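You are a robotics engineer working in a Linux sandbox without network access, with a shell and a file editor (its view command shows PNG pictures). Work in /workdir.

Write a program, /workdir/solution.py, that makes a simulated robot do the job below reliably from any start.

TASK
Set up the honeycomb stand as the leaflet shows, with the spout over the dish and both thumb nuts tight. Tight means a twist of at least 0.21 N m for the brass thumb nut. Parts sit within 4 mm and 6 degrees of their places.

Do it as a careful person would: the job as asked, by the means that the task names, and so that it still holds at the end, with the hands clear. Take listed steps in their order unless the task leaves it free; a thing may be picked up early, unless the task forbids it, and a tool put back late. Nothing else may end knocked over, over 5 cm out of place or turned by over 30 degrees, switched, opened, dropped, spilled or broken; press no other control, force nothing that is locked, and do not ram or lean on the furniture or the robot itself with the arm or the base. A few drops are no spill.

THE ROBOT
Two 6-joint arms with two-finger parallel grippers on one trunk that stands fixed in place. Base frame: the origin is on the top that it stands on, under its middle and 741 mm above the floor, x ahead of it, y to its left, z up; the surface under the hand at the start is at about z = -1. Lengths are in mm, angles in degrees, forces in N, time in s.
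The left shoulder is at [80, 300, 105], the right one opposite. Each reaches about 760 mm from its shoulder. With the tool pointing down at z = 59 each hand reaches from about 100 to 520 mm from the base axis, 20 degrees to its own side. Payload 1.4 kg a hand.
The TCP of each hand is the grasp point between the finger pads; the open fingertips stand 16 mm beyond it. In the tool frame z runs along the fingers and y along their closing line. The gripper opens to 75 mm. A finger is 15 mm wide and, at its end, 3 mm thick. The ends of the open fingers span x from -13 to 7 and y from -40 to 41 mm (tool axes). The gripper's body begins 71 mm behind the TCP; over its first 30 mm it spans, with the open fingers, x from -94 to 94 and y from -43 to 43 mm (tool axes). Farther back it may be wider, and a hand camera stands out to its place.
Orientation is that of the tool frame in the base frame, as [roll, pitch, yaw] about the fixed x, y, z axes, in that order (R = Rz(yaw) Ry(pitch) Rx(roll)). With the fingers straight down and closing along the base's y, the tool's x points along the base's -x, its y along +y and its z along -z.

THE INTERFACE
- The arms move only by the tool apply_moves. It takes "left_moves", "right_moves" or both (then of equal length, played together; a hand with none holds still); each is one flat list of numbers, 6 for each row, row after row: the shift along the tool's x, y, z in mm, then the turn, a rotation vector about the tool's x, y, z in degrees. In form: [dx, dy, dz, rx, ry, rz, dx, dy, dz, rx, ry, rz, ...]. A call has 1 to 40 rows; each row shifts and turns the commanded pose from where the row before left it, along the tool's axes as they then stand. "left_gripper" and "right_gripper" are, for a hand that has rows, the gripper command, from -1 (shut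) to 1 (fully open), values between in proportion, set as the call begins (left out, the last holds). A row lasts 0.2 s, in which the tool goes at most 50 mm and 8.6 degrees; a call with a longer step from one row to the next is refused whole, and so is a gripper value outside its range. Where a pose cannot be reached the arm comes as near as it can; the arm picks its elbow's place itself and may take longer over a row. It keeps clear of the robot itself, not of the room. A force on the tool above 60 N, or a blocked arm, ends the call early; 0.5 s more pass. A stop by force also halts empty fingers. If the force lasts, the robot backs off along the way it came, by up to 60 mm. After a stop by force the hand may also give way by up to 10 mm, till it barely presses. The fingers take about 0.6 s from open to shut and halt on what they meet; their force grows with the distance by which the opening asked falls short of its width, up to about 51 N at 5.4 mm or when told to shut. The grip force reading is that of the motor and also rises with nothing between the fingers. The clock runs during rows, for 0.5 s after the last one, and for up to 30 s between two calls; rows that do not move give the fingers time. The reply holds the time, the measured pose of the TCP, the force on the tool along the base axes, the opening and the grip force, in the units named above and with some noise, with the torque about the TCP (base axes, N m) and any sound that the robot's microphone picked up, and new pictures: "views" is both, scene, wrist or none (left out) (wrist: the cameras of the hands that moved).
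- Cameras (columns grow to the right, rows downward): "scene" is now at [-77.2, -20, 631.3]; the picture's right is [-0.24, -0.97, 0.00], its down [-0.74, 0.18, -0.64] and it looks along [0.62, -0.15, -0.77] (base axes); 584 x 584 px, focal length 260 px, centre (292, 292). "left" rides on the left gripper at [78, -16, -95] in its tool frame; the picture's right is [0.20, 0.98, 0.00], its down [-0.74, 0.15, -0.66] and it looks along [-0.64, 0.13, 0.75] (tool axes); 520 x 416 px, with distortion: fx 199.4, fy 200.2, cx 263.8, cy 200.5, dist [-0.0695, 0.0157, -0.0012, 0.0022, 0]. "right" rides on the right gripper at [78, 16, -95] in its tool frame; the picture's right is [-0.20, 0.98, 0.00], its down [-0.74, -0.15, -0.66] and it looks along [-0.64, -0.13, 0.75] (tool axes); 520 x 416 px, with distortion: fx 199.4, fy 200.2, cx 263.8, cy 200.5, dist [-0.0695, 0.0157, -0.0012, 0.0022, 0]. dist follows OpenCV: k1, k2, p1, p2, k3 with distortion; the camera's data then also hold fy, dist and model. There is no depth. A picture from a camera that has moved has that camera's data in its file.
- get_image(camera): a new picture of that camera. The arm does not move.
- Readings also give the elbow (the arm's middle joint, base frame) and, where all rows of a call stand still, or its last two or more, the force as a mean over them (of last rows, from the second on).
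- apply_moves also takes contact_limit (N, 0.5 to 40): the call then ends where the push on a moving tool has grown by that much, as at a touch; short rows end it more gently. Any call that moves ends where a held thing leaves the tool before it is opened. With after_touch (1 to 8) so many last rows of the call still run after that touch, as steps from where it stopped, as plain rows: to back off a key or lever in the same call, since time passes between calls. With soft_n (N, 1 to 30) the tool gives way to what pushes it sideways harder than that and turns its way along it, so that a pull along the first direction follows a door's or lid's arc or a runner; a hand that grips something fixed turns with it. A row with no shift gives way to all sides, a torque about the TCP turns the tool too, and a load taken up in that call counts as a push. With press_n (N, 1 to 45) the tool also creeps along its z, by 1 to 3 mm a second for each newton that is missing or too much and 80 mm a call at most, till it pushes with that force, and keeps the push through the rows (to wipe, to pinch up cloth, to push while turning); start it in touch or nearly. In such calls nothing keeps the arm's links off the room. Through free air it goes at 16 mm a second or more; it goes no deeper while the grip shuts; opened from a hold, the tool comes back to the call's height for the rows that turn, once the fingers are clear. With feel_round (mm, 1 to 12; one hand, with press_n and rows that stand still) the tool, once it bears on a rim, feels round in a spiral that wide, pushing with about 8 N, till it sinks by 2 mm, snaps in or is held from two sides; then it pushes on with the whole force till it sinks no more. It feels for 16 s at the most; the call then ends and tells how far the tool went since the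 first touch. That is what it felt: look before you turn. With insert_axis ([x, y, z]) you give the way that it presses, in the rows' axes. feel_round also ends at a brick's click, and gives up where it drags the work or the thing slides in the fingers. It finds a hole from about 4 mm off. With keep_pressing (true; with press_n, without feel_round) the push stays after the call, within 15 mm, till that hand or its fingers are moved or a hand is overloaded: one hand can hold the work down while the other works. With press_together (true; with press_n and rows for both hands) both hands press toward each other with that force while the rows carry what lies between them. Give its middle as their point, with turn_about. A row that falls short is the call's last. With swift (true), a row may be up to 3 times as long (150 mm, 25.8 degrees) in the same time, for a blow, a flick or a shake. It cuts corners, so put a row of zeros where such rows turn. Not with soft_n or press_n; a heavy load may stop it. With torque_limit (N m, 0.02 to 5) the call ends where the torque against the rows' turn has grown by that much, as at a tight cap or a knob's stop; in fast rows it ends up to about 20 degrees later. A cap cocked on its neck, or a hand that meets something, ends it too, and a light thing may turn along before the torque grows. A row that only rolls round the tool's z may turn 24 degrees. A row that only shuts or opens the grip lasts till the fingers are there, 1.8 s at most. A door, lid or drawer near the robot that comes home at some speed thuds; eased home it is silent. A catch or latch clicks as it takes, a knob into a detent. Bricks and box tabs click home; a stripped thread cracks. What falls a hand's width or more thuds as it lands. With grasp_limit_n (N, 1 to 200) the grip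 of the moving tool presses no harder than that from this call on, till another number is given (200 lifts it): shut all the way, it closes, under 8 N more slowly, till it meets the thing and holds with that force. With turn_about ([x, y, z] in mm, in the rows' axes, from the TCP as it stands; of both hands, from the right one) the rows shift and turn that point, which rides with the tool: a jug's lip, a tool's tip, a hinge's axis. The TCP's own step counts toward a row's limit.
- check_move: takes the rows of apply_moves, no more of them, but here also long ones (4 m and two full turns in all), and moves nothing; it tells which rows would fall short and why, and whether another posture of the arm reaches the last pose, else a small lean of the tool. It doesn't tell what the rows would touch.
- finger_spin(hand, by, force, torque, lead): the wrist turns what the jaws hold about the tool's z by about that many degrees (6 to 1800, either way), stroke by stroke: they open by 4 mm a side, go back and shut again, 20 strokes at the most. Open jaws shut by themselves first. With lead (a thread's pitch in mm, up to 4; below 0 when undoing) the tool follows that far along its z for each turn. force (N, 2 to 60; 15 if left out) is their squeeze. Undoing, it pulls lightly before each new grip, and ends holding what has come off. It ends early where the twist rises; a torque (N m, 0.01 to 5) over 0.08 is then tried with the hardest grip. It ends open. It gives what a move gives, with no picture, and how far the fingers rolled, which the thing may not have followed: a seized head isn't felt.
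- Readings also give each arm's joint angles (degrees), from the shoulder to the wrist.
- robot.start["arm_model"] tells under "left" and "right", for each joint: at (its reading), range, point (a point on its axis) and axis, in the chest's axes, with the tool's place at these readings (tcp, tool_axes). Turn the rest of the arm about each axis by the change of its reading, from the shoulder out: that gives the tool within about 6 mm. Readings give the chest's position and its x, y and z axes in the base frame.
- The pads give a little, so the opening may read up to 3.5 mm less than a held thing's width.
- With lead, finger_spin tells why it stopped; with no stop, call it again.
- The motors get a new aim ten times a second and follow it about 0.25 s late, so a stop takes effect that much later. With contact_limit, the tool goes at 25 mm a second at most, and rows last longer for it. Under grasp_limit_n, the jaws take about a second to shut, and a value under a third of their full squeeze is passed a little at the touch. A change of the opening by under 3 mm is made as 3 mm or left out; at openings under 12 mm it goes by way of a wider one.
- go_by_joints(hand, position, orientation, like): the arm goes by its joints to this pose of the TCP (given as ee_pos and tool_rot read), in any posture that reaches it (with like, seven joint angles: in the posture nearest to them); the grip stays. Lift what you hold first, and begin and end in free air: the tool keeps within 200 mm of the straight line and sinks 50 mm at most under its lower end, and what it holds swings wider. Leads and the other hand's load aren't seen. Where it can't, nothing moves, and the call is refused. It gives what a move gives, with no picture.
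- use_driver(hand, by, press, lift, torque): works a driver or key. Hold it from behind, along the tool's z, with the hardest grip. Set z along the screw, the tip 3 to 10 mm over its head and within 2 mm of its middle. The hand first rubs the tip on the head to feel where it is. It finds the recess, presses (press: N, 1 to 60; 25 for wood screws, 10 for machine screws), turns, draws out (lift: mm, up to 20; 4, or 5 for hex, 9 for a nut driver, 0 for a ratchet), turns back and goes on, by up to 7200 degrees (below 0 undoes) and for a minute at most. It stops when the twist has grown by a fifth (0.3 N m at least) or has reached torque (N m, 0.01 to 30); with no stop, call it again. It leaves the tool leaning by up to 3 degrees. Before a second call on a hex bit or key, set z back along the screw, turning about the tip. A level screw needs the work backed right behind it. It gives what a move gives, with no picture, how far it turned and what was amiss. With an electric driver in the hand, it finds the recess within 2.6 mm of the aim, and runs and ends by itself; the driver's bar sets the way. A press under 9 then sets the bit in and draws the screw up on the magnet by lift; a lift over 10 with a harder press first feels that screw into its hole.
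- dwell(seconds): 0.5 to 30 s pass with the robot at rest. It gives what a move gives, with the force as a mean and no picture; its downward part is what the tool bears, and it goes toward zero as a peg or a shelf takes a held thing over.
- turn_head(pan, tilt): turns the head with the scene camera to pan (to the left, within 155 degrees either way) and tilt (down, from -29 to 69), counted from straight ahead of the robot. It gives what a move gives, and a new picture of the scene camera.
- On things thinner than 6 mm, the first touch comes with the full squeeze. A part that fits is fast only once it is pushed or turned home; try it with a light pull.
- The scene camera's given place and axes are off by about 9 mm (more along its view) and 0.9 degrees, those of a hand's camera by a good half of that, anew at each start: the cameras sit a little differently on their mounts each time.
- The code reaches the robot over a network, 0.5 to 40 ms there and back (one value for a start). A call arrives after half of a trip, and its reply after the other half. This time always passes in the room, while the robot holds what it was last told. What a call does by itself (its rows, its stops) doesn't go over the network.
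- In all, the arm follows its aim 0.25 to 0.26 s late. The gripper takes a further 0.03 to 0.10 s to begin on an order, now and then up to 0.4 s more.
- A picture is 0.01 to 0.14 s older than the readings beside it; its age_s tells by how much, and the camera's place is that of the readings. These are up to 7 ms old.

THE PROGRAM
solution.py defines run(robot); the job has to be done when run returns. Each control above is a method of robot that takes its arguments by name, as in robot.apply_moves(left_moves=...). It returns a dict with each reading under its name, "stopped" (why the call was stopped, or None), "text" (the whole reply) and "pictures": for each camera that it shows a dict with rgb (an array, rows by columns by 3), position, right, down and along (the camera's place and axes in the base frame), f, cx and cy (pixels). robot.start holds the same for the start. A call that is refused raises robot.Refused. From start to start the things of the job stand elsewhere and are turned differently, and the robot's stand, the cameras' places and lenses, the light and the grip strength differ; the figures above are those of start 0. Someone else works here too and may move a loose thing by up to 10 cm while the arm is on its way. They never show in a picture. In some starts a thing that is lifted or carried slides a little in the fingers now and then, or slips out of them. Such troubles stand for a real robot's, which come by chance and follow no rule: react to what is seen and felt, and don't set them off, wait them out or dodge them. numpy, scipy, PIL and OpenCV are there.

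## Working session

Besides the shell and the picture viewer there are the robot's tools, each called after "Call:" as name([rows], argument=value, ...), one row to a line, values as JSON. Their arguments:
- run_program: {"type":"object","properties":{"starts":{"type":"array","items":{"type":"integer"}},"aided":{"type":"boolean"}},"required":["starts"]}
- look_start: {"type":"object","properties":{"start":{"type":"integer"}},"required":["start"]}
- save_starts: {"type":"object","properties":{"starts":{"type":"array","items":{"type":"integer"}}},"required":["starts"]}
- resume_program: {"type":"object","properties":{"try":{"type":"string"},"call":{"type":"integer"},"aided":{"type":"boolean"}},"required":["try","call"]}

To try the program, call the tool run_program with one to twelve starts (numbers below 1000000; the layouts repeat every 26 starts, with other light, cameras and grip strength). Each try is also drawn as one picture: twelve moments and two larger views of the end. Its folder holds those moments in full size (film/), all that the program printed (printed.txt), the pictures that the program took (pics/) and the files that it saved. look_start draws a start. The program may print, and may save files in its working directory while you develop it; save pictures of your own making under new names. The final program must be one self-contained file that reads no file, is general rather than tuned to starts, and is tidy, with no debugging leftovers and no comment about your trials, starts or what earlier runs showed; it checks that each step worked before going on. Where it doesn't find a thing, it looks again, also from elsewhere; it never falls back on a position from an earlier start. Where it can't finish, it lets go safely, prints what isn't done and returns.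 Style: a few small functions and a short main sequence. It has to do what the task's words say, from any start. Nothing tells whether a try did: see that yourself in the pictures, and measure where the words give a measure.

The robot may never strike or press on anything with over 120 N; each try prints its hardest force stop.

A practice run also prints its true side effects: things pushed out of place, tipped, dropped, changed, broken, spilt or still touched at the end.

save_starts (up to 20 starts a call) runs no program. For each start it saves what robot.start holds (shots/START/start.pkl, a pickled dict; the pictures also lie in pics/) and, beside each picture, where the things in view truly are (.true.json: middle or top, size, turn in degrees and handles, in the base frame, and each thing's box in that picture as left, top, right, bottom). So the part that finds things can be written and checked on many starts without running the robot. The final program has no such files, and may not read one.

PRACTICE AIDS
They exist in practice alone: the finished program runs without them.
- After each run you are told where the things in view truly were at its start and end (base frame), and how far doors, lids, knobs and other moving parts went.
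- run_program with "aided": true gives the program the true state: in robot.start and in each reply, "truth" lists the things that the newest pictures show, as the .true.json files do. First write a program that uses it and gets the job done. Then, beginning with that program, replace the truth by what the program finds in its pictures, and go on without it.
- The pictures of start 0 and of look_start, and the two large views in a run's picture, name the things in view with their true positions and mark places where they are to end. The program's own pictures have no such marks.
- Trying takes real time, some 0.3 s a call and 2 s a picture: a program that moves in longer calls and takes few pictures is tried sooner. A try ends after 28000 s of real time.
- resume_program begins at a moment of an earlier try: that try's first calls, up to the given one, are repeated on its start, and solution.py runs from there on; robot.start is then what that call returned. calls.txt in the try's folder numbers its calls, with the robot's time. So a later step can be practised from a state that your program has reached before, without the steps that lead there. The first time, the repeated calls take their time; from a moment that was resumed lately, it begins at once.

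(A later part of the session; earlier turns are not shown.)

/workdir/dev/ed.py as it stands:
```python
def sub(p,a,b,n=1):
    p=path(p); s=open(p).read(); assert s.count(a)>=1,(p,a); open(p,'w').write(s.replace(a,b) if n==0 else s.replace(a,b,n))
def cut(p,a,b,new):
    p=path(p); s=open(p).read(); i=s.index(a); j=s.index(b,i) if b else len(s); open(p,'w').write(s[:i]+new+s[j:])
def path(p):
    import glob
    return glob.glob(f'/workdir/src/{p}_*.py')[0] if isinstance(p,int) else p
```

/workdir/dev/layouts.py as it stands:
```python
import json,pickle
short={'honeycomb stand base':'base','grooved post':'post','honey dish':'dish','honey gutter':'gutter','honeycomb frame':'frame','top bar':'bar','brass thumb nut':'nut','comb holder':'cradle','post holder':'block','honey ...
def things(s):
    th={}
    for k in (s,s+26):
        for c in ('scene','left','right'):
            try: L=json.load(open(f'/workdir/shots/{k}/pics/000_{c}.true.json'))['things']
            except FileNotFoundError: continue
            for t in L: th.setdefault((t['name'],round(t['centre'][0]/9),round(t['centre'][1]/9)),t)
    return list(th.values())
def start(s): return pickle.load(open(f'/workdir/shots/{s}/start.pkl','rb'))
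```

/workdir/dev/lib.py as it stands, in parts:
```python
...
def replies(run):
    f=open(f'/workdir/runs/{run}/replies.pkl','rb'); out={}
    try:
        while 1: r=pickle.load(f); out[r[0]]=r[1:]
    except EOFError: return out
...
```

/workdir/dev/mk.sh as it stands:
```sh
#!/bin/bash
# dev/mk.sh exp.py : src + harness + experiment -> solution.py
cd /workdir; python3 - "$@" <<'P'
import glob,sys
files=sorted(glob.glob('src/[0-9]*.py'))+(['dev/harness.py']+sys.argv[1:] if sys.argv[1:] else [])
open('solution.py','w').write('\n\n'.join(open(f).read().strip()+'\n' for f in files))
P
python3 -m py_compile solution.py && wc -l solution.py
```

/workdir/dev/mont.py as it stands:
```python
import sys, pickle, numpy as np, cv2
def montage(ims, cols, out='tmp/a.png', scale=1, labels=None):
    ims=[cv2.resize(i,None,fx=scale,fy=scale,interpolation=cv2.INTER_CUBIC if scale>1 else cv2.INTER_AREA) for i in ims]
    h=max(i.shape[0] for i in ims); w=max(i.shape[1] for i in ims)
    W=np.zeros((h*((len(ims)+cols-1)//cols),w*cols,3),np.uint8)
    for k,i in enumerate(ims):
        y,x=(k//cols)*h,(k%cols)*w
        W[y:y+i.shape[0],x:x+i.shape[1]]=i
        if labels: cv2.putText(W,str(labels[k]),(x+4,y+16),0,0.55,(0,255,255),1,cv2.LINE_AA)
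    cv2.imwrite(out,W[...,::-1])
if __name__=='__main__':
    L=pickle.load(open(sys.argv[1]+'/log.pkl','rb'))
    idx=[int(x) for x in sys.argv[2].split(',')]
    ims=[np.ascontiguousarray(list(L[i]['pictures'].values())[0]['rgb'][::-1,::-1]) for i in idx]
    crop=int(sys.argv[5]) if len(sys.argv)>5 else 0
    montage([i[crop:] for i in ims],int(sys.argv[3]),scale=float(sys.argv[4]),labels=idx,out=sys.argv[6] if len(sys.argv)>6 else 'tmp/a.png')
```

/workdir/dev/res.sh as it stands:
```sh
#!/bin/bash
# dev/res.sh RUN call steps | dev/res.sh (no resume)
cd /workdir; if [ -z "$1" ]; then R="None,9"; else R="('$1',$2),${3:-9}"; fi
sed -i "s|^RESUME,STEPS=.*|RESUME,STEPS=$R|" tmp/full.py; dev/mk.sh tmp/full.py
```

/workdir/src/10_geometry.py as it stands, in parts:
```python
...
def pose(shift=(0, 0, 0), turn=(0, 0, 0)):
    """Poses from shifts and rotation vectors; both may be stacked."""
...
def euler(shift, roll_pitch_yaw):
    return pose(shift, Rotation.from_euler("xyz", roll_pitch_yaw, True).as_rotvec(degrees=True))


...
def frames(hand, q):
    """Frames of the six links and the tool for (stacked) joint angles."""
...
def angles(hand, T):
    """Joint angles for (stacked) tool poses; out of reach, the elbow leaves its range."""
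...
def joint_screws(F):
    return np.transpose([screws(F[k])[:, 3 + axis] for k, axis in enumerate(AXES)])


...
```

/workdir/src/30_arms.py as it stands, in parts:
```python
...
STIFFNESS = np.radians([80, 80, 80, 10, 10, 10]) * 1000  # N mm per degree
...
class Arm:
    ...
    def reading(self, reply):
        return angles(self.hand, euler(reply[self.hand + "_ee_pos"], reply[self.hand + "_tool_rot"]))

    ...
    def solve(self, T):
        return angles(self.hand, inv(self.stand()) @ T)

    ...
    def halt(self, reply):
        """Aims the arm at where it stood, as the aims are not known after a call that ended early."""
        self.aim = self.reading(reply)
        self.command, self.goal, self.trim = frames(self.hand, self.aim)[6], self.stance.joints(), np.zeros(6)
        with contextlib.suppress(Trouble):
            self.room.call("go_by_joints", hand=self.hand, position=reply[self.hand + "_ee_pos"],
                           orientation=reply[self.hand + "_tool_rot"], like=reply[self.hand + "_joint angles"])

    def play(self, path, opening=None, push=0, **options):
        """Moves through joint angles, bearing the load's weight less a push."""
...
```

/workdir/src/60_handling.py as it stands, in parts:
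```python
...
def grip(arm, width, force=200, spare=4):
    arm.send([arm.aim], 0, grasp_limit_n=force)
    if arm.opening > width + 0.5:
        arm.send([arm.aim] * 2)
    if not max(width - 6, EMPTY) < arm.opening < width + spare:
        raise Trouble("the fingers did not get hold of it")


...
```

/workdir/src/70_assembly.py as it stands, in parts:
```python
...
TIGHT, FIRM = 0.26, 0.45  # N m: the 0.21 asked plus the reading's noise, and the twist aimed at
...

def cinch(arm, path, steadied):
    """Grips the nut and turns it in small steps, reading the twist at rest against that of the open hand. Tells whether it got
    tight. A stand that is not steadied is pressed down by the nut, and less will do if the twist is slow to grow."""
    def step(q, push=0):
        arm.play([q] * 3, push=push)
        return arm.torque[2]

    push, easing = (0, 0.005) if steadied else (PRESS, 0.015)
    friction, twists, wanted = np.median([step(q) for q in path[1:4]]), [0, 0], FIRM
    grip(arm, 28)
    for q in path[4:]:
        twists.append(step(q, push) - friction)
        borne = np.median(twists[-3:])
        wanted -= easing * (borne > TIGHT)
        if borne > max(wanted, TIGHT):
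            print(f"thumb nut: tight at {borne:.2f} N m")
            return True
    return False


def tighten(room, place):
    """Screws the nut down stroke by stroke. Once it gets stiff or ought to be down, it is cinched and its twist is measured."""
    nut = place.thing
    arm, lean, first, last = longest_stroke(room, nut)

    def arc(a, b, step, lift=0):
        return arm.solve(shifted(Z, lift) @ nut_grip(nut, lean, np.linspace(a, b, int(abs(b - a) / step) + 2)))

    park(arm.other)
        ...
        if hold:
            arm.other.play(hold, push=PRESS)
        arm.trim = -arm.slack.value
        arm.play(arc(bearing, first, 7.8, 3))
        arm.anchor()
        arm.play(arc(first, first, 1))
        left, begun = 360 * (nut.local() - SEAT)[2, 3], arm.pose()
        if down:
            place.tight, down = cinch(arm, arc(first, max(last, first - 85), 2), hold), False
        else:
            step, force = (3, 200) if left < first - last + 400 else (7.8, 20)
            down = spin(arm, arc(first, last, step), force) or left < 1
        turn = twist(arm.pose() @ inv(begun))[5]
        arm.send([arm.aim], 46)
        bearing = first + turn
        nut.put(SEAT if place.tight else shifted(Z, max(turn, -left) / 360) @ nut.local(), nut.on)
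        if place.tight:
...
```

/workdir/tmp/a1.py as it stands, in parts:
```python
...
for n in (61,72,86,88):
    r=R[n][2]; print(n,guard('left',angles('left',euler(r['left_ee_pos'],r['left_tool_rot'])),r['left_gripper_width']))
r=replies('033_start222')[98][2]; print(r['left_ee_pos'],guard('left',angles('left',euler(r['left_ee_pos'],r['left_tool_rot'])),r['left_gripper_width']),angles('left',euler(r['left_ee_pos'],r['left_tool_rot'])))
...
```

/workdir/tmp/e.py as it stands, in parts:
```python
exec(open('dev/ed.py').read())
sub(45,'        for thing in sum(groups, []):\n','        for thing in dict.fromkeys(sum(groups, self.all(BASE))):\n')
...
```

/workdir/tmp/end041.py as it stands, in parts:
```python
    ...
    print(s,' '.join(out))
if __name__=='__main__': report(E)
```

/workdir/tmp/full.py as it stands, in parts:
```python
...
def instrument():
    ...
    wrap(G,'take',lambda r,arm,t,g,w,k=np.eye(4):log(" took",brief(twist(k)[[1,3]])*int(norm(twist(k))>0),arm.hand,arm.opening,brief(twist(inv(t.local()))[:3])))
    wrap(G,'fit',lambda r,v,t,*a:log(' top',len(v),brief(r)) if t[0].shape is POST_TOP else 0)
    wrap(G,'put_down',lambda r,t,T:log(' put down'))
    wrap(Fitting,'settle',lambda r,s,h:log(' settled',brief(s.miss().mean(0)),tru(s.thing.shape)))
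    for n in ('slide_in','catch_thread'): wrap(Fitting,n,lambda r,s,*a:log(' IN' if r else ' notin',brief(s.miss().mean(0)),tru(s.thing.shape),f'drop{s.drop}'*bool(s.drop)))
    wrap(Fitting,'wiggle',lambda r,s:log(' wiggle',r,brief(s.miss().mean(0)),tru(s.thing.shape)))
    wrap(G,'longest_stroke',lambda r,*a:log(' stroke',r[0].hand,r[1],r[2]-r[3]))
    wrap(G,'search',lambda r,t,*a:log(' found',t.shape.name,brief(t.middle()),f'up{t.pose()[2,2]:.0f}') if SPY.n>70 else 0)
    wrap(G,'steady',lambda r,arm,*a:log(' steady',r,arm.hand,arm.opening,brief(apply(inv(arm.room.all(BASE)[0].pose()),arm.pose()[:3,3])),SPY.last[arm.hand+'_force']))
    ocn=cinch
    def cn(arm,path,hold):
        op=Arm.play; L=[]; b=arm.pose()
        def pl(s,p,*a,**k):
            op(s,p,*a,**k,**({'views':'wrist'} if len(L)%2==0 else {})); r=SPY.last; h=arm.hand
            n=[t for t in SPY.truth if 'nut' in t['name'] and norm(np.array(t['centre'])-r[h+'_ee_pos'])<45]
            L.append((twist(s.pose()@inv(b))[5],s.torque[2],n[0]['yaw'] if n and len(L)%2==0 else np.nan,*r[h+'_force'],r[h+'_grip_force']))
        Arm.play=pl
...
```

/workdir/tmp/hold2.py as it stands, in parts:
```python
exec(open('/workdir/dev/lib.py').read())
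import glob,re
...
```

```bash
cd /workdir && cat > tmp/a.py <<'E'
exec(open('/workdir/dev/lib.py').read())
R=replies('048_start304')
for n in range(650,666):
    r=R[n][2]; print(n,r['left_ee_pos'],r['left_force'],'|',r['right_joint angles'],r['right_force'],r['right_wrist_torque'],r['right_gripper_width'])
E
python tmp/a.py; ls runs/048_start304/film | tail -5
```

```text
650 [380.8, 153.3, 48.5] [0.1, 1.1, 8.5] | [59.9, 11.9, 0.0, 84.0, 41.8, 40.8, -39.0] [0.9, -0.1, 0.4] [0.02, -0.04, 0.17] 27.0
651 [380.8, 153.3, 48.5] [0.4, 1.8, 10.0] | [60.3, 10.4, 0.0, 86.3, 39.0, 42.6, -36.3] [0.5, 1.0, 0.4] [0.34, 0.1, 0.22] 27.0
652 [380.8, 153.3, 48.5] [-0.2, 1.0, 7.6] | [60.6, 9.5, 0.0, 87.6, 37.2, 44.1, -34.3] [1.5, -0.3, -0.4] [0.24, 0.02, 0.26] 27.0
653 [380.8, 153.3, 48.5] [-0.6, 1.1, 9.0] | [60.9, 8.7, 0.0, 88.8, 35.7, 45.5, -32.7] [1.2, -0.1, 0.1] [0.14, -0.04, 0.39] 27.0
654 [380.8, 153.3, 48.5] [-0.5, 0.4, 8.7] | [61.4, 7.5, 0.0, 90.4, 33.7, 47.3, -30.6] [0.9, -0.1, 0.5] [0.16, 0.01, 0.25] 27.0
655 [380.8, 153.2, 48.5] [-0.1, 1.0, 8.8] | [61.8, 6.5, 0.0, 91.9, 32.0, 49.1, -28.7] [1.5, 0.3, 1.2] [-0.05, 0.0, 0.32] 27.0
656 [380.8, 153.2, 48.5] [0.2, 0.5, 8.6] | [62.4, 5.6, 0.0, 93.1, 30.5, 51.2, -26.7] [1.3, -0.3, 1.0] [-0.08, 0.07, 0.31] 27.0
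657 [380.8, 153.2, 48.5] [0.0, 0.3, 7.6] | [62.8, 4.6, 0.0, 94.5, 28.8, 52.9, -25.0] [2.3, 0.5, 0.7] [-0.04, 0.02, 0.37] 27.0
658 [380.8, 153.2, 48.5] [-0.1, 0.4, 7.4] | [63.5, 3.9, 0.0, 95.6, 27.5, 55.2, -23.1] [1.8, -0.2, 1.2] [-0.1, 0.01, 0.37] 27.0
659 [380.8, 153.2, 48.5] [-0.5, 0.5, 7.5] | [64.0, 3.2, 0.0, 96.4, 26.6, 57.1, -21.6] [2.5, 0.9, 1.4] [-0.08, -0.02, 0.4] 27.0
660 [380.8, 153.2, 48.5] [-0.6, 0.9, 7.6] | [64.6, 2.5, 0.0, 97.4, 25.4, 59.3, -19.8] [2.3, -0.1, 1.6] [-0.08, 0.02, 0.41] 27.0
661 [380.8, 153.2, 48.5] [-1.0, 0.3, 6.3] | [65.2, 1.9, 0.0, 98.2, 24.5, 61.4, -18.3] [1.6, -0.4, 2.6] [-0.1, 0.02, 0.42] 27.0
662 [380.8, 153.2, 48.5] [-1.8, 1.1, 8.9] | [65.9, 1.3, 0.0, 98.9, 23.8, 63.5, -16.8] [6.9, 1.8, -0.2] [0.29, 0.33, 0.95] 27.0
663 [380.8, 153.2, 48.5] [-0.6, 0.8, 7.1] | [65.8, 1.4, 0.0, 98.8, 23.9, 63.3, -16.9] [1.0, 0.7, -0.5] [0.0, -0.01, -0.01] 46.0
664 [380.8, 153.2, 48.5] [-1.5, 2.1, 8.3] | [63.5, -2.9, 0.0, 100.1, 27.3, 61.6, -18.3] [-0.2, 0.8, 0.8] [0.01, 0.0, -0.04] 46.0
665 [380.8, 152.3, 80.4] [-0.2, 0.7, -0.2] | [63.4, -2.8, 0.0, 100.1, 27.4, 61.5, -18.4] [0.3, 1.1, -0.2] [0.04, -0.03, 0.03] 46.0
07_1479s.png
08_1558s.png
09_1602s.png
10_1602s.png
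11_1602s.png
```

View /workdir/runs/048_start304/film.png

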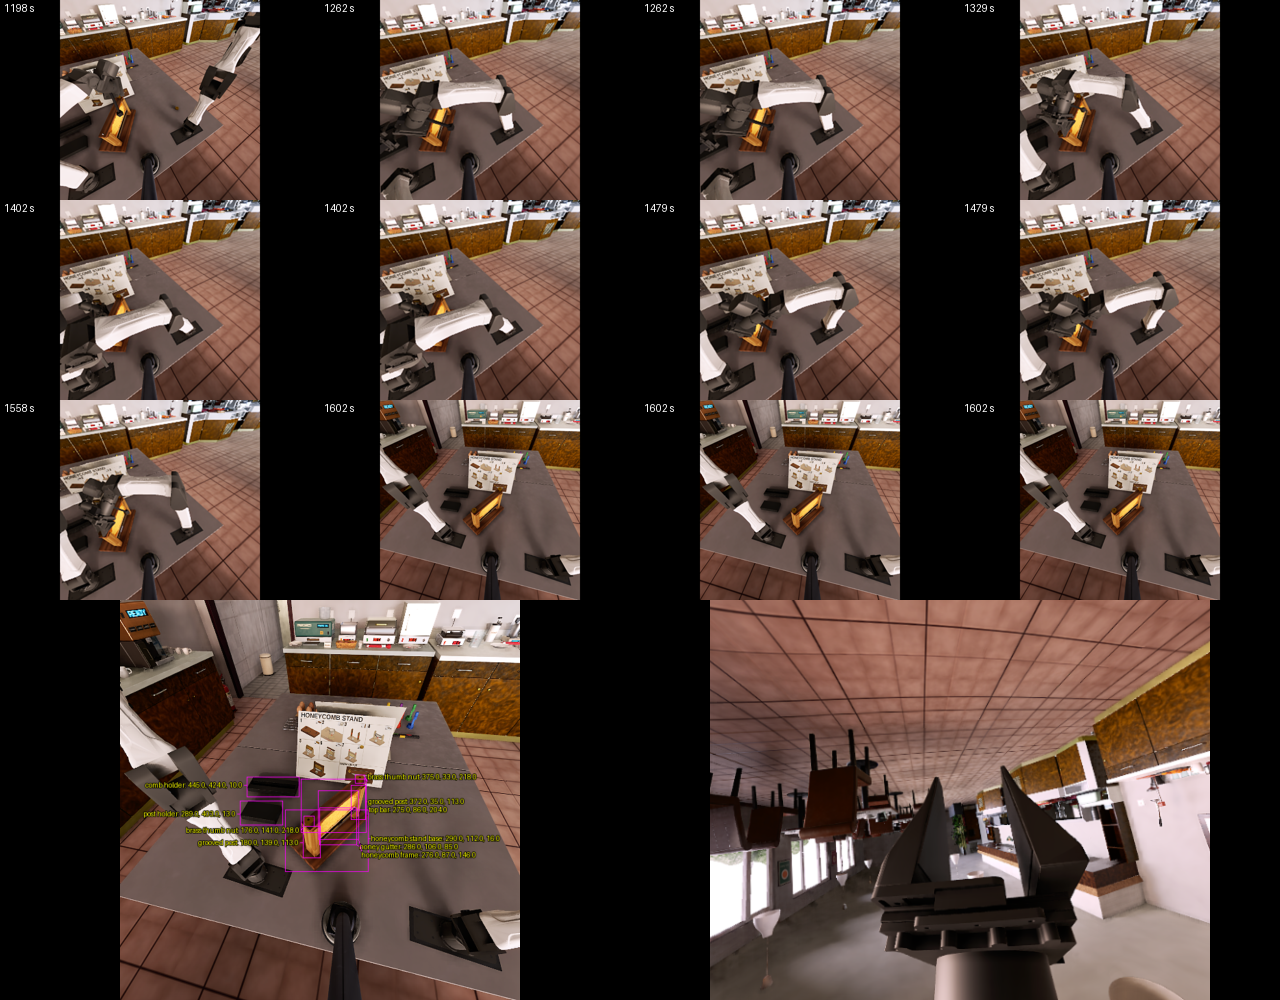

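```bash
cd /workdir && cat > tmp/defl.py <<'E'
exec(open('/workdir/dev/lib.py').read())
def defl(run,h,a,b):
    R=replies(run); C=None; out={}
    for n,(name,kw,r) in R.items():
        if name=='go_by_joints' and kw['hand']==h: C=euler(kw['position'],kw['orientation'])
        if C is not None and h+'_moves' in kw:
            for row in np.reshape(kw[h+'_moves'],(-1,6)): C=C@pose(row[:3],row[3:])
        if a<=n<=b and C is not None:
            q=angles(h,euler(r[h+'_ee_pos'],r[h+'_tool_rot'])); d=angles(h,C)-q; F=frames(h,q); S=joint_screws(F)
            w=np.linalg.solve(np.degrees(S).T,-d*STIFFNESS); t=(w[3:]-np.cross(F[6,:3,3],w[:3]))/1000
            out[n]=(d,w[:3],t,r[h+'_force'],r[h+'_wrist_torque'])
    return out
if __name__=='__main__':
    for n,v in defl(sys.argv[1],sys.argv[2],int(sys.argv[3]),int(sys.argv[4])).items(): print(n,*v)
E
python tmp/defl.py 048_start304 right 638 669; grep -n -A8 'def joint_screws\|^def screws' src/10_geometry.py
```

```text
638 [-0.06  0.12  0.38 -0.11  0.3  -0.16] [2.77 2.44 3.62] [-1.02 -0.01  0.97] [3.0, 3.0, 1.7] [-0.06, -0.05, 0.0]
639 [-0.2  -0.11  0.05 -0.    0.58 -0.17] [0.35 1.41 0.74] [-0.4  -0.08  0.26] [1.0, 0.2, 0.4] [-0.01, -0.02, 0.02]
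640 [-0.07 -0.49  0.15 -0.32 -0.23  0.45] [4.44 3.24 2.62] [-1.18  0.27  1.61] [-2.5, -1.8, -1.0] [0.02, -0.02, 0.02]
641 [-0.05 -0.03 -0.59  0.79 -0.18 -0.35] [-5.57 -3.29 -5.5 ] [ 1.77 -0.06 -1.93] [1.1, 1.6, 0.8] [-0.04, 0.02, 0.0]
642 [ 0.11 -0.42  0.26 -0.36 -0.21  0.28] [4.81 3.09 3.04] [-1.27  0.26  1.52] [0.4, 1.3, 0.9] [0.01, 0.01, 0.0]
643 [ 0.14 -0.16 -0.22  0.13 -0.12  0.06] [-0.46 -0.87 -1.57] [ 0.43  0.1  -0.29] [-2.3, -1.0, 0.2] [0.0, 0.02, 0.09]
644 [ 0.18 -0.35  0.04 -0.25 -0.54  0.57] [3.05 1.12 0.99] [-0.54  0.24  0.92] [0.8, 1.9, 1.2] [-0.13, -0.03, 0.11]
645 [ 0.19 -0.72  0.62 -0.97 -0.84  1.3 ] [9.34 5.55 6.22] [-2.59  0.38  3.06] [1.4, 1.6, 0.2] [-0.05, 0.08, 0.13]
646 [ 0.17 -0.42  0.14 -0.38 -0.77  0.94] [4.01 1.77 1.73] [-0.86  0.24  1.26] [1.5, 0.7, -0.3] [-0.06, 0.06, 0.15]
647 [ 0.21 -0.43  0.14 -0.4  -0.91  1.05] [4.09 1.68 1.67] [-0.85  0.25  1.26] [1.9, 1.2, 0.3] [-0.1, 0.07, 0.12]
648 [ 0.26 -0.77  0.62 -0.71 -1.15  1.18] [8.34 5.51 5.46] [-2.39  0.4   2.54] [0.8, 0.5, 0.3] [0.12, 0.02, 0.18]
649 [ 0.33 -0.89  0.8  -1.07 -1.51  1.75] [10.2   6.52  6.88] [-2.98  0.45  3.11] [-0.2, 0.4, 0.3] [-0.02, 0.01, 0.18]
650 [ 0.33 -0.81  0.64 -0.8  -1.4   1.46] [8.39 5.5  5.37] [-2.4   0.44  2.47] [0.9, -0.1, 0.4] [0.02, -0.04, 0.17]
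651 [ 0.3  -0.37 -0.11  0.11 -1.22  0.92] [ 2.4   0.07 -0.56] [0.02 0.3  0.6 ] [0.5, 1.0, 0.4] [0.34, 0.1, 0.22]
652 [ 0.34 -0.71  0.48 -0.43 -1.48  1.25] [6.61 4.35 3.79] [-1.75  0.45  1.83] [1.5, -0.3, -0.4] [0.24, 0.02, 0.26]
653 [ 0.45 -0.93  0.75 -0.73 -1.92  1.73] [9.1  6.25 5.81] [-2.59  0.59  2.51] [1.2, -0.1, 0.1] [0.14, -0.04, 0.39]
654 [ 0.5  -0.76  0.51 -0.5  -1.94  1.7 ] [7.45 4.27 3.93] [-1.8   0.56  1.98] [0.9, -0.1, 0.5] [0.16, 0.01, 0.25]
655 [ 0.58 -0.62  0.25 -0.25 -2.19  1.8 ] [6.23 2.21 2.04] [-1.    0.55  1.6 ] [1.5, 0.3, 1.2] [-0.05, 0.0, 0.32]
656 [ 0.54 -0.6   0.24 -0.15 -2.02  1.66] [5.73 2.23 1.85] [-0.93  0.53  1.44] [1.3, -0.3, 1.0] [-0.08, 0.07, 0.31]
657 [ 0.67 -0.39 -0.18  0.27 -2.35  1.74] [ 4.17 -1.   -1.12] [0.31 0.5  0.98] [2.3, 0.5, 0.7] [-0.04, 0.02, 0.37]
658 [ 0.65 -0.43 -0.12  0.25 -2.29  1.69] [ 4.4  -0.38 -0.69] [0.12 0.51 1.04] [1.8, -0.2, 1.2] [-0.1, 0.01, 0.37]
659 [ 0.7  -0.43 -0.1   0.26 -2.47  1.85] [ 4.76 -0.43 -0.64] [0.12 0.54 1.13] [2.5, 0.9, 1.4] [-0.08, -0.02, 0.4]
660 [ 0.65 -0.35 -0.18  0.41 -2.34  1.7 ] [ 4.04 -1.03 -1.25] [0.38 0.48 0.96] [2.3, -0.1, 1.6] [-0.08, 0.02, 0.41]
661 [ 0.72 -0.38 -0.15  0.42 -2.56  1.77] [ 4.6  -0.85 -1.07] [0.32 0.54 1.08] [1.6, -0.4, 2.6] [-0.1, 0.02, 0.42]
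662 [ 0.73 -0.33 -0.18  0.43 -2.71  1.92] [ 4.6  -1.2  -1.25] [0.41 0.53 1.11] [6.9, 1.8, -0.2] [0.29, 0.33, 0.95]
663 [ 0.81 -0.33 -0.22  0.45 -2.77  1.97] [ 4.8  -1.57 -1.52] [0.52 0.56 1.13] [1.0, 0.7, -0.5] [0.0, -0.01, -0.01]
664 [-0.25 -0.19 -0.02  0.57  0.51 -0.15] [-0.89  1.44 -0.41] [-0.04 -0.13 -0.2 ] [-0.2, 0.8, 0.8] [0.01, 0.0, -0.04]
665 [-0.11 -0.24  0.03  0.49  0.3  -0.04] [ 0.07  1.57 -0.02] [-0.17 -0.01 -0.02] [0.3, 1.1, -0.2] [0.04, -0.03, 0.03]
666 [-0.11 -0.24  0.03  0.49  0.3  -0.04] [ 0.07  1.57 -0.02] [-0.17 -0.01 -0.02] [-0.1, 0.9, 1.0] [0.03, 0.03, -0.03]
667 [-0.11 -0.24  0.03  0.49  0.3  -0.04] [ 0.07  1.57 -0.02] [-0.17 -0.01 -0.02] [-0.3, 0.3, 0.4] [-0.01, 0.02, -0.05]
668 [-0.09  0.19  0.02 -0.37 -0.13  0.27] [-0.92  0.19 -0.06] [-0.05 -0.12  0.  ] [0.7, 0.8, -0.4] [0.04, -0.03, -0.02]
669 [-0.16  0.06 -0.22  0.1  -0.05 -0.11] [-0.25  2.4  -4.01] [-0.92 -0.33 -0.08] [1.5, -1.4, 2.6] [0.02, 0.04, -0.01]
76:def screws(T):
77-    """Columns: how the room's origin moves and turns (radians) per mm and per degree along the axes of T."""
78-    spin = np.radians(T[:3, :3])
79-    return np.block([[T[:3, :3], np.cross(T[:3, 3], spin.T).T], [0 * spin, spin]])
80-
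81-
82-def norm(v):
83-    return np.sqrt(np.einsum("...i,...i", v, v))
84-
--
146:def joint_screws(F):
147-    return np.transpose([screws(F[k])[:, 3 + axis] for k, axis in enumerate(AXES)])
148-
149-
150-def leeway(q):
151-    """Degrees to the nearest joint limit, or less where the arm is nearly straight or the wrist near the first joint's axis."""
152-    upper, fore, hand = np.moveaxis(np.radians(np.cumsum(q[..., 1:4], -1)), -1, 0)
153-    out = 20 + 264 * np.sin(upper) + 245 * np.cos(fore) + 60 * np.sin(fore) + 74 * np.cos(hand)
154-    return np.min([np.minimum(q - RANGE[:, 0], RANGE[:, 1] - q).min(-1), (out - 60) / 6, (q[..., 2] + 76) ** 2 / 130], 0)
```

```bash
cd /workdir && python - <<'E'
exec(open('dev/ed.py').read())
cut(70,"def cinch(","def tighten(",'''def cinch(arm, path, easing):
    """Grips the nut and turns it in small steps, reading the twist at rest against that of the open hand. Tells whether it
    got tight. Each step under load eases the twist that is wanted, since the stand may be turning along."""
    def step(q):
        arm.play([q] * 3)
        return arm.torque[2]

    friction, twists, wanted = np.median([step(q) for q in path[1:4]]), [0, 0], FIRM
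    grip(arm, 28)
    for q in path[4:]:
        twists.append(step(q) - friction)
        borne = np.median(twists[-3:])
        wanted -= easing * (borne > TIGHT)
        if borne > max(wanted, TIGHT):
            print(f"thumb nut: tight at {borne:.2f} N m")
            return True
    return False


''')
sub(70,"max(last, first - 85), 2), hold), False","max(last, first - 85), 2), 0.005 if hold else 0.015), False")
E
sed -i "s/log(' steady',r,/log(' steady',bool(r),/" tmp/full.py; cp -r src bak/src_12; dev/res.sh; python -c "print([(s,s%26) for s in range(313,325)])"
```

```text
1936 solution.py
[(313, 1), (314, 2), (315, 3), (316, 4), (317, 5), (318, 6), (319, 7), (320, 8), (321, 9), (322, 10), (323, 11), (324, 12)]
```

Call:
run_program(starts=[313,314,315,316,317,318,319,320,321,322,323,324], aided=true)

```text
start 313: the program ran to its end; ended at 1727 s after 682 calls; force stops 0; side effects: none; picture: runs/049_start313/film.png
truly, at the start (base frame, mm): honeycomb stand base middle [355.0, -239.0, 12.0], turned -85.0 degrees; grooved post middle [121.0, 6.0, 100.0], turned -154.0 degrees; grooved post middle [190.0, -175.0, 100.0], turned -99.0 degrees; honey dish middle [261.0, -511.0, 13.0], turned -178.0 degrees; honey gutter middle [506.0, -560.0, 6.0], turned -84.0 degrees; honeycomb frame middle [414.0, 82.0, 51.0], turned -74.0 degrees; top bar middle [387.0, -534.0, 1.0], turned -74.0 degrees; brass thumb nut middle [482.0, -178.0, 3.0], turned 24.0 degrees; brass thumb nut middle [189.0, -621.0, 3.0], turned 109.0 degrees; comb holder middle [414.0, 82.0, 6.0], turned -74.0 degrees; honeycomb stand leaflet middle [648.0, -292.0, 128.0], turned -83.0 degrees; post holder middle [282.0, 34.0, 9.0], turned -84.0 degrees
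truly, at the end (base frame, mm): honeycomb stand base middle [354.0, -239.0, 12.0], turned -85.0 degrees; grooved post middle [374.0, -127.0, 109.0], turned -86.0 degrees; grooved post middle [393.0, -346.0, 109.0], turned 94.0 degrees; honey dish middle [313.0, -242.0, 40.0], turned -131.0 degrees; honey gutter middle [363.0, -238.0, 81.0], turned -85.0 degrees; honeycomb frame middle [384.0, -236.0, 142.0], turned -85.0 degrees; top bar middle [384.0, -236.0, 200.0], turned 95.0 degrees; brass thumb nut middle [374.0, -123.0, 214.0], turned -70.0 degrees; brass thumb nut middle [393.0, -350.0, 214.0], turned 55.0 degrees

start 314: the program ran to its end; ended at 920 s after 289 calls; force stops 0; side effects: hc gutter is still touched; picture: runs/049_start314/film.png
truly, at the start (base frame, mm): honeycomb stand base middle [263.0, 57.0, 9.0], turned -91.0 degrees; grooved post middle [132.0, 361.0, 96.0], turned 80.0 degrees; grooved post middle [81.0, 124.0, 96.0], turned 64.0 degrees; honey dish middle [31.0, -125.0, 9.0], turned -134.0 degrees; honey gutter middle [492.0, -333.0, 3.0], turned 51.0 degrees; honeycomb frame middle [403.0, 386.0, 48.0], turned -94.0 degrees; top bar middle [224.0, -261.0, -2.0], turned -103.0 degrees; brass thumb nut middle [434.0, 72.0, 0.0], turned 28.0 degrees; brass thumb nut middle [438.0, -35.0, 0.0], turned -175.0 degrees; comb holder middle [403.0, 386.0, 3.0], turned -94.0 degrees; post holder middle [235.0, 352.0, 6.0], turned -89.0 degrees; honeycomb stand leaflet middle [579.0, 70.0, 124.0], turned -86.0 degrees
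truly, at the end (base frame, mm): honeycomb stand base middle [263.0, 57.0, 9.0], turned -91.0 degrees; grooved post middle [294.0, 167.0, 105.0], turned -92.0 degrees; grooved post middle [290.0, -53.0, 105.0], turned 88.0 degrees; honey dish middle [222.0, 58.0, 36.0], turned -16.0 degrees; honey gutter middle [445.0, 77.0, 338.0], turned -68.0 degrees; honeycomb frame middle [403.0, 386.0, 48.0], turned -94.0 degrees; top bar middle [224.0, -261.0, -2.0], turned -103.0 degrees; brass thumb nut middle [434.0, 72.0, 0.0], turned 28.0 degrees; brass thumb nut middle [438.0, -35.0, 0.0], turned -175.0 degrees; honeycomb stand leaflet middle [579.0, 70.0, 124.0], turned -86.0 degrees; post holder middle [235.0, 352.0, 6.0], turned -89.0 degrees

start 315: the program ran to its end; ended at 1670 s after 713 calls; force stops 0; side effects: none; picture: runs/049_start315/film.png
truly, at the start (base frame, mm): honeycomb stand base middle [307.0, -211.0, 13.0], turned -100.0 degrees; grooved post middle [151.0, 37.0, 100.0], turned 2.0 degrees; grooved post middle [119.0, -25.0, 100.0], turned 2.0 degrees; honey dish middle [222.0, -515.0, 13.0], turned 128.0 degrees; honey gutter middle [440.0, -524.0, 7.0], turned -104.0 degrees; honeycomb frame middle [412.0, 122.0, 52.0], turned -101.0 degrees; top bar middle [317.0, -606.0, 2.0], turned -96.0 degrees; brass thumb nut middle [166.0, -93.0, 4.0], turned 161.0 degrees; brass thumb nut middle [300.0, -419.0, 4.0], turned 140.0 degrees; comb holder middle [412.0, 122.0, 7.0], turned -101.0 degrees; post holder middle [291.0, 96.0, 10.0], turned -90.0 degrees; honeycomb stand leaflet middle [628.0, -156.0, 128.0], turned -89.0 degrees
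truly, at the end (base frame, mm): honeycomb stand base middle [307.0, -211.0, 13.0], turned -100.0 degrees; grooved post middle [355.0, -108.0, 109.0], turned -100.0 degrees; grooved post middle [317.0, -325.0, 109.0], turned 79.0 degrees; honey dish middle [267.0, -203.0, 40.0], turned -167.0 degrees; honey gutter middle [315.0, -212.0, 81.0], turned -100.0 degrees; honeycomb frame middle [336.0, -216.0, 142.0], turned -100.0 degrees; top bar middle [337.0, -215.0, 200.0], turned 80.0 degrees; brass thumb nut middle [355.0, -104.0, 214.0], turned 154.0 degrees; brass thumb nut middle [316.0, -329.0, 214.0], turned 69.0 degrees

start 316: the program ran to its end; ended at 2311 s after 896 calls; force stops 0; side effects: none; picture: runs/049_start316/film.png
truly, at the start (base frame, mm): honeycomb stand base middle [310.0, 244.0, 12.0], turned 169.0 degrees; grooved post middle [142.0, 604.0, 100.0], turned -105.0 degrees; grooved post middle [105.0, 482.0, 100.0], turned -16.0 degrees; honey dish middle [39.0, 106.0, 13.0], turned -122.0 degrees; honey gutter middle [508.0, -142.0, 6.0], turned 71.0 degrees; honeycomb frame middle [435.0, 516.0, 51.0], turned -83.0 degrees; top bar middle [246.0, -117.0, 1.0], turned 50.0 degrees; brass thumb nut middle [200.0, 65.0, 3.0], turned -47.0 degrees; brass thumb nut middle [338.0, 51.0, 3.0], turned -172.0 degrees; honeycomb stand leaflet middle [605.0, 253.0, 128.0], turned -95.0 degrees; comb holder middle [435.0, 516.0, 6.0], turned -83.0 degrees; post holder middle [282.0, 512.0, 9.0], turned -93.0 degrees
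truly, at the end (base frame, mm): honeycomb stand base middle [310.0, 244.0, 12.0], turned 169.0 degrees; grooved post middle [412.0, 194.0, 109.0], turned 167.0 degrees; grooved post middle [196.0, 238.0, 109.0], turned -12.0 degrees; honey dish middle [319.0, 285.0, 40.0], turned -118.0 degrees; honey gutter middle [308.0, 236.0, 81.0], turned 168.0 degrees; honeycomb frame middle [304.0, 216.0, 142.0], turned 168.0 degrees; top bar middle [303.0, 217.0, 200.0], turned 169.0 degrees; brass thumb nut middle [192.0, 239.0, 214.0], turned 89.0 degrees; brass thumb nut middle [416.0, 193.0, 214.0], turned -141.0 degrees; post holder middle [282.0, 512.0, 9.0], turned -93.0 degrees; comb holder middle [435.0, 516.0, 6.0], turned -83.0 degrees

start 317: the program ran to its end; ended at 1831 s after 746 calls; force stops 0; side effects: none; picture: runs/049_start317/film.png
truly, at the start (base frame, mm): honeycomb stand base middle [319.0, -240.0, 15.0], turned 13.0 degrees; grooved post middle [92.0, -31.0, 103.0], turned -72.0 degrees; grooved post middle [206.0, 24.0, 103.0], turned 140.0 degrees; honey dish middle [187.0, -638.0, 15.0], turned -50.0 degrees; honey gutter middle [422.0, -507.0, 9.0], turned -100.0 degrees; honeycomb frame middle [454.0, 8.0, 54.0], turned -102.0 degrees; top bar middle [318.0, -594.0, 4.0], turned -91.0 degrees; brass thumb nut middle [191.0, -482.0, 6.0], turned 127.0 degrees; post holder middle [316.0, 104.0, 12.0], turned -96.0 degrees; honeycomb stand leaflet middle [630.0, -222.0, 131.0], turned -96.0 degrees; comb holder middle [454.0, 8.0, 9.0], turned -102.0 degrees
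truly, at the end (base frame, mm): honeycomb stand base middle [319.0, -240.0, 15.0], turned 13.0 degrees; grooved post middle [206.0, -236.0, 112.0], turned 12.0 degrees; grooved post middle [419.0, -187.0, 112.0], turned -167.0 degrees; honey gutter middle [318.0, -231.0, 84.0], turned 13.0 degrees; honeycomb frame middle [313.0, -211.0, 145.0], turned -167.0 degrees; top bar middle [313.0, -211.0, 203.0], turned 13.0 degrees; brass thumb nut middle [202.0, -237.0, 217.0], turned -165.0 degrees; brass thumb nut middle [423.0, -186.0, 217.0], turned 178.0 degrees

start 318: the program ran to its end; ended at 1875 s after 760 calls; force stops 0; side effects: none; picture: runs/049_start318/film.png
truly, at the start (base frame, mm): honeycomb stand base middle [367.0, 262.0, 8.0], turned -97.0 degrees; grooved post middle [369.0, 529.0, 95.0], turned 44.0 degrees; grooved post middle [281.0, 662.0, 95.0], turned -79.0 degrees; honey dish middle [207.0, -104.0, 8.0], turned -93.0 degrees; honey gutter middle [500.0, -158.0, 2.0], turned 103.0 degrees; honeycomb frame middle [498.0, 550.0, 47.0], turned -91.0 degrees; top bar middle [199.0, 47.0, -3.0], turned -180.0 degrees; brass thumb nut middle [233.0, 239.0, -1.0], turned -115.0 degrees; brass thumb nut middle [360.0, -231.0, -1.0], turned 132.0 degrees; honeycomb stand leaflet middle [642.0, 196.0, 123.0], turned -91.0 degrees; comb holder middle [498.0, 550.0, 2.0], turned -91.0 degrees; post holder middle [254.0, 571.0, 5.0], turned -91.0 degrees
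truly, at the end (base frame, mm): honeycomb stand base middle [367.0, 262.0, 8.0], turned -97.0 degrees; grooved post middle [382.0, 149.0, 104.0], turned 82.0 degrees; grooved post middle [409.0, 367.0, 104.0], turned -98.0 degrees; honey dish middle [327.0, 267.0, 35.0], turned 138.0 degrees; honey gutter middle [374.0, 260.0, 77.0], turned -97.0 degrees; honeycomb frame middle [395.0, 257.0, 138.0], turned 83.0 degrees; top bar middle [395.0, 258.0, 196.0], turned 83.0 degrees; brass thumb nut middle [382.0, 145.0, 210.0], turned 136.0 degrees; brass thumb nut middle [410.0, 371.0, 210.0], turned 151.0 degrees; post holder middle [254.0, 571.0, 5.0], turned -91.0 degrees; comb holder middle [497.0, 550.0, 2.0], turned -91.0 degrees

start 319: the program ran to its end; ended at 2737 s after 1102 calls; force stops 0; side effects: none; picture: runs/049_start319/film.png
truly, at the start (base frame, mm): honeycomb stand base middle [320.0, 96.0, 8.0], turned -96.0 degrees; grooved post middle [381.0, 329.0, 96.0], turned 29.0 degrees; grooved post middle [176.0, 181.0, 96.0], turned 136.0 degrees; honey dish middle [232.0, -162.0, 8.0], turned 71.0 degrees; honey gutter middle [491.0, -327.0, 2.0], turned -85.0 degrees; honeycomb frame middle [471.0, 409.0, 47.0], turned -97.0 degrees; top bar middle [328.0, -202.0, -3.0], turned 72.0 degrees; brass thumb nut middle [483.0, 83.0, -1.0], turned 39.0 degrees; brass thumb nut middle [446.0, -174.0, -1.0], turned -166.0 degrees; post holder middle [317.0, 373.0, 5.0], turned 85.0 degrees; comb holder middle [471.0, 409.0, 2.0], turned -97.0 degrees; honeycomb stand leaflet middle [632.0, 60.0, 124.0], turned -94.0 degrees
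truly, at the end (base frame, mm): honeycomb stand base middle [320.0, 96.0, 8.0], turned -96.0 degrees; grooved post middle [360.0, 203.0, 105.0], turned -96.0 degrees; grooved post middle [339.0, -15.0, 105.0], turned 84.0 degrees; honey dish middle [279.0, 102.0, 35.0], turned 53.0 degrees; honey gutter middle [328.0, 95.0, 77.0], turned -95.0 degrees; honeycomb frame middle [349.0, 93.0, 138.0], turned 85.0 degrees; top bar middle [349.0, 94.0, 196.0], turned 85.0 degrees; brass thumb nut middle [360.0, 206.0, 210.0], turned -44.0 degrees; brass thumb nut middle [338.0, -19.0, 210.0], turned -39.0 degrees; post holder middle [317.0, 373.0, 5.0], turned 85.0 degrees

start 320: the program ran to its end; ended at 2144 s after 835 calls; force stops 0; side effects: none; picture: runs/049_start320/film.png
truly, at the start (base frame, mm): honeycomb stand base middle [294.0, 35.0, 8.0], turned 10.0 degrees; grooved post middle [193.0, 445.0, 95.0], turned 124.0 degrees; grooved post middle [468.0, 310.0, 95.0], turned -170.0 degrees; honey dish middle [212.0, -231.0, 8.0], turned 88.0 degrees; honey gutter middle [425.0, -267.0, 2.0], turned -95.0 degrees; honeycomb frame middle [355.0, 269.0, 47.0], turned -75.0 degrees; top bar middle [317.0, -207.0, -3.0], turned -81.0 degrees; brass thumb nut middle [170.0, -144.0, -1.0], turned -77.0 degrees; brass thumb nut middle [527.0, -344.0, -1.0], turned 111.0 degrees; comb holder middle [355.0, 269.0, 2.0], turned -75.0 degrees; post holder middle [224.0, 317.0, 5.0], turned -85.0 degrees; honeycomb stand leaflet middle [584.0, 38.0, 124.0], turned -86.0 degrees
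truly, at the end (base frame, mm): honeycomb stand base middle [294.0, 35.0, 8.0], turned 10.0 degrees; grooved post middle [181.0, 44.0, 104.0], turned 9.0 degrees; grooved post middle [396.0, 83.0, 104.0], turned -170.0 degrees; honey dish middle [301.0, -6.0, 35.0], turned 50.0 degrees; honey gutter middle [292.0, 44.0, 77.0], turned 10.0 degrees; top bar middle [288.0, 65.0, 196.0], turned -170.0 degrees; brass thumb nut middle [177.0, 44.0, 210.0], turned -45.0 degrees; brass thumb nut middle [400.0, 83.0, 210.0], turned 76.0 degrees

start 321: the program ran to its end; ended at 1662 s after 706 calls; force stops 0; side effects: none; picture: runs/049_start321/film.png
truly, at the start (base frame, mm): honeycomb stand base middle [368.0, 36.0, 17.0], turned -97.0 degrees; grooved post middle [182.0, 78.0, 104.0], turned 56.0 degrees; grooved post middle [408.0, 451.0, 104.0], turned -83.0 degrees; honey dish middle [142.0, -21.0, 17.0], turned 176.0 degrees; honey gutter middle [462.0, -250.0, 11.0], turned 86.0 degrees; honeycomb frame middle [513.0, 302.0, 56.0], turned -96.0 degrees; top bar middle [185.0, -251.0, 6.0], turned 98.0 degrees; brass thumb nut middle [377.0, -198.0, 8.0], turned 130.0 degrees; brass thumb nut middle [232.0, 134.0, 8.0], turned -122.0 degrees; post holder middle [353.0, 330.0, 14.0], turned 83.0 degrees; comb holder middle [513.0, 302.0, 11.0], turned -96.0 degrees; honeycomb stand leaflet middle [659.0, 1.0, 132.0], turned -97.0 degrees
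truly, at the end (base frame, mm): honeycomb stand base middle [368.0, 36.0, 17.0], turned -97.0 degrees; grooved post middle [384.0, -76.0, 113.0], turned 83.0 degrees; grooved post middle [410.0, 141.0, 113.0], turned -97.0 degrees; honey dish middle [329.0, 42.0, 44.0], turned -129.0 degrees; honey gutter middle [376.0, 35.0, 85.0], turned -97.0 degrees; honeycomb frame middle [397.0, 32.0, 146.0], turned -97.0 degrees; top bar middle [396.0, 32.0, 204.0], turned 84.0 degrees; brass thumb nut middle [384.0, -80.0, 218.0], turned 39.0 degrees; brass thumb nut middle [411.0, 145.0, 219.0], turned 153.0 degrees

start 322: the program ran to its end; ended at 1871 s after 738 calls; force stops 0; side effects: none; picture: runs/049_start322/film.png
truly, at the start (base frame, mm): honeycomb stand base middle [257.0, 110.0, 12.0], turned 5.0 degrees; grooved post middle [273.0, 520.0, 99.0], turned -52.0 degrees; grooved post middle [448.0, 180.0, 99.0], turned 23.0 degrees; honey dish middle [220.0, -210.0, 12.0], turned -170.0 degrees; honey gutter middle [557.0, -210.0, 6.0], turned -152.0 degrees; honeycomb frame middle [435.0, 373.0, 51.0], turned -75.0 degrees; top bar middle [372.0, -229.0, 1.0], turned -87.0 degrees; brass thumb nut middle [372.0, -49.0, 3.0], turned -8.0 degrees; brass thumb nut middle [238.0, -49.0, 3.0], turned 161.0 degrees; comb holder middle [435.0, 373.0, 6.0], turned -75.0 degrees; post holder middle [266.0, 395.0, 35.0], turned -85.0 degrees; honeycomb stand leaflet middle [641.0, 115.0, 127.0], turned -83.0 degrees
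truly, at the end (base frame, mm): honeycomb stand base middle [257.0, 110.0, 12.0], turned 5.0 degrees; grooved post middle [146.0, 130.0, 108.0], turned 5.0 degrees; grooved post middle [364.0, 148.0, 108.0], turned -176.0 degrees; honey dish middle [261.0, 70.0, 39.0], turned 37.0 degrees; honey gutter middle [256.0, 119.0, 80.0], turned 5.0 degrees; honeycomb frame middle [255.0, 138.0, 141.0], turned 5.0 degrees; top bar middle [255.0, 140.0, 199.0], turned -175.0 degrees; brass thumb nut middle [368.0, 148.0, 213.0], turned -44.0 degrees; brass thumb nut middle [142.0, 129.0, 213.0], turned 82.0 degrees; post holder middle [266.0, 395.0, 35.0], turned -85.0 degrees

start 323: the program ran to its end; ended at 2094 s after 859 calls; force stops 0; side effects: none; picture: runs/049_start323/film.png
truly, at the start (base frame, mm): honeycomb stand base middle [389.0, -26.0, 8.0], turned 85.0 degrees; grooved post middle [203.0, 22.0, 96.0], turned -122.0 degrees; grooved post middle [381.0, 255.0, 96.0], turned 31.0 degrees; honey dish middle [239.0, -139.0, 8.0], turned 147.0 degrees; honey gutter middle [455.0, -319.0, 2.0], turned -86.0 degrees; honeycomb frame middle [469.0, 316.0, 47.0], turned -86.0 degrees; top bar middle [280.0, -368.0, -3.0], turned -102.0 degrees; brass thumb nut middle [581.0, -386.0, -1.0], turned 143.0 degrees; brass thumb nut middle [123.0, -194.0, -1.0], turned 122.0 degrees; post holder middle [293.0, 270.0, 5.0], turned -89.0 degrees; comb holder middle [469.0, 316.0, 2.0], turned -86.0 degrees; honeycomb stand leaflet middle [621.0, -69.0, 124.0], turned -91.0 degrees
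truly, at the end (base frame, mm): honeycomb stand base middle [389.0, -26.0, 8.0], turned 85.0 degrees; grooved post middle [351.0, -132.0, 105.0], turned 85.0 degrees; grooved post middle [369.0, 86.0, 105.0], turned -95.0 degrees; honey gutter middle [380.0, -25.0, 77.0], turned 85.0 degrees; honeycomb frame middle [359.0, -23.0, 138.0], turned 85.0 degrees; top bar middle [359.0, -22.0, 196.0], turned 85.0 degrees; brass thumb nut middle [369.0, 90.0, 210.0], turned 137.0 degrees; brass thumb nut middle [351.0, -136.0, 210.0], turned -153.0 degrees

start 324: the program ran to its end; ended at 1847 s after 790 calls; force stops 0; side effects: none; picture: runs/049_start324/film.png
truly, at the start (base frame, mm): honeycomb stand base middle [324.0, -63.0, 9.0], turned -10.0 degrees; grooved post middle [544.0, 190.0, 96.0], turned 53.0 degrees; grooved post middle [157.0, 148.0, 96.0], turned -3.0 degrees; honey gutter middle [663.0, -477.0, 3.0], turned -36.0 degrees; honeycomb frame middle [440.0, 223.0, 48.0], turned -83.0 degrees; top bar middle [305.0, -376.0, -2.0], turned -105.0 degrees; brass thumb nut middle [413.0, -321.0, 0.0], turned 136.0 degrees; brass thumb nut middle [488.0, -259.0, 0.0], turned -79.0 degrees; comb holder middle [440.0, 223.0, 3.0], turned -83.0 degrees; post holder middle [312.0, 178.0, 6.0], turned -86.0 degrees; honeycomb stand leaflet middle [636.0, -139.0, 124.0], turned -79.0 degrees
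truly, at the end (base frame, mm): honeycomb stand base middle [324.0, -63.0, 9.0], turned -10.0 degrees; grooved post middle [438.0, -53.0, 105.0], turned 170.0 degrees; grooved post middle [220.0, -16.0, 105.0], turned -10.0 degrees; honey dish middle [318.0, -104.0, 36.0], turned -45.0 degrees; honey gutter middle [326.0, -55.0, 78.0], turned -9.0 degrees; honeycomb frame middle [328.0, -35.0, 139.0], turned -10.0 degrees; top bar middle [329.0, -34.0, 197.0], turned -9.0 degrees; brass thumb nut middle [216.0, -15.0, 211.0], turned 90.0 degrees; brass thumb nut middle [442.0, -54.0, 211.0], turned 122.0 degrees
```

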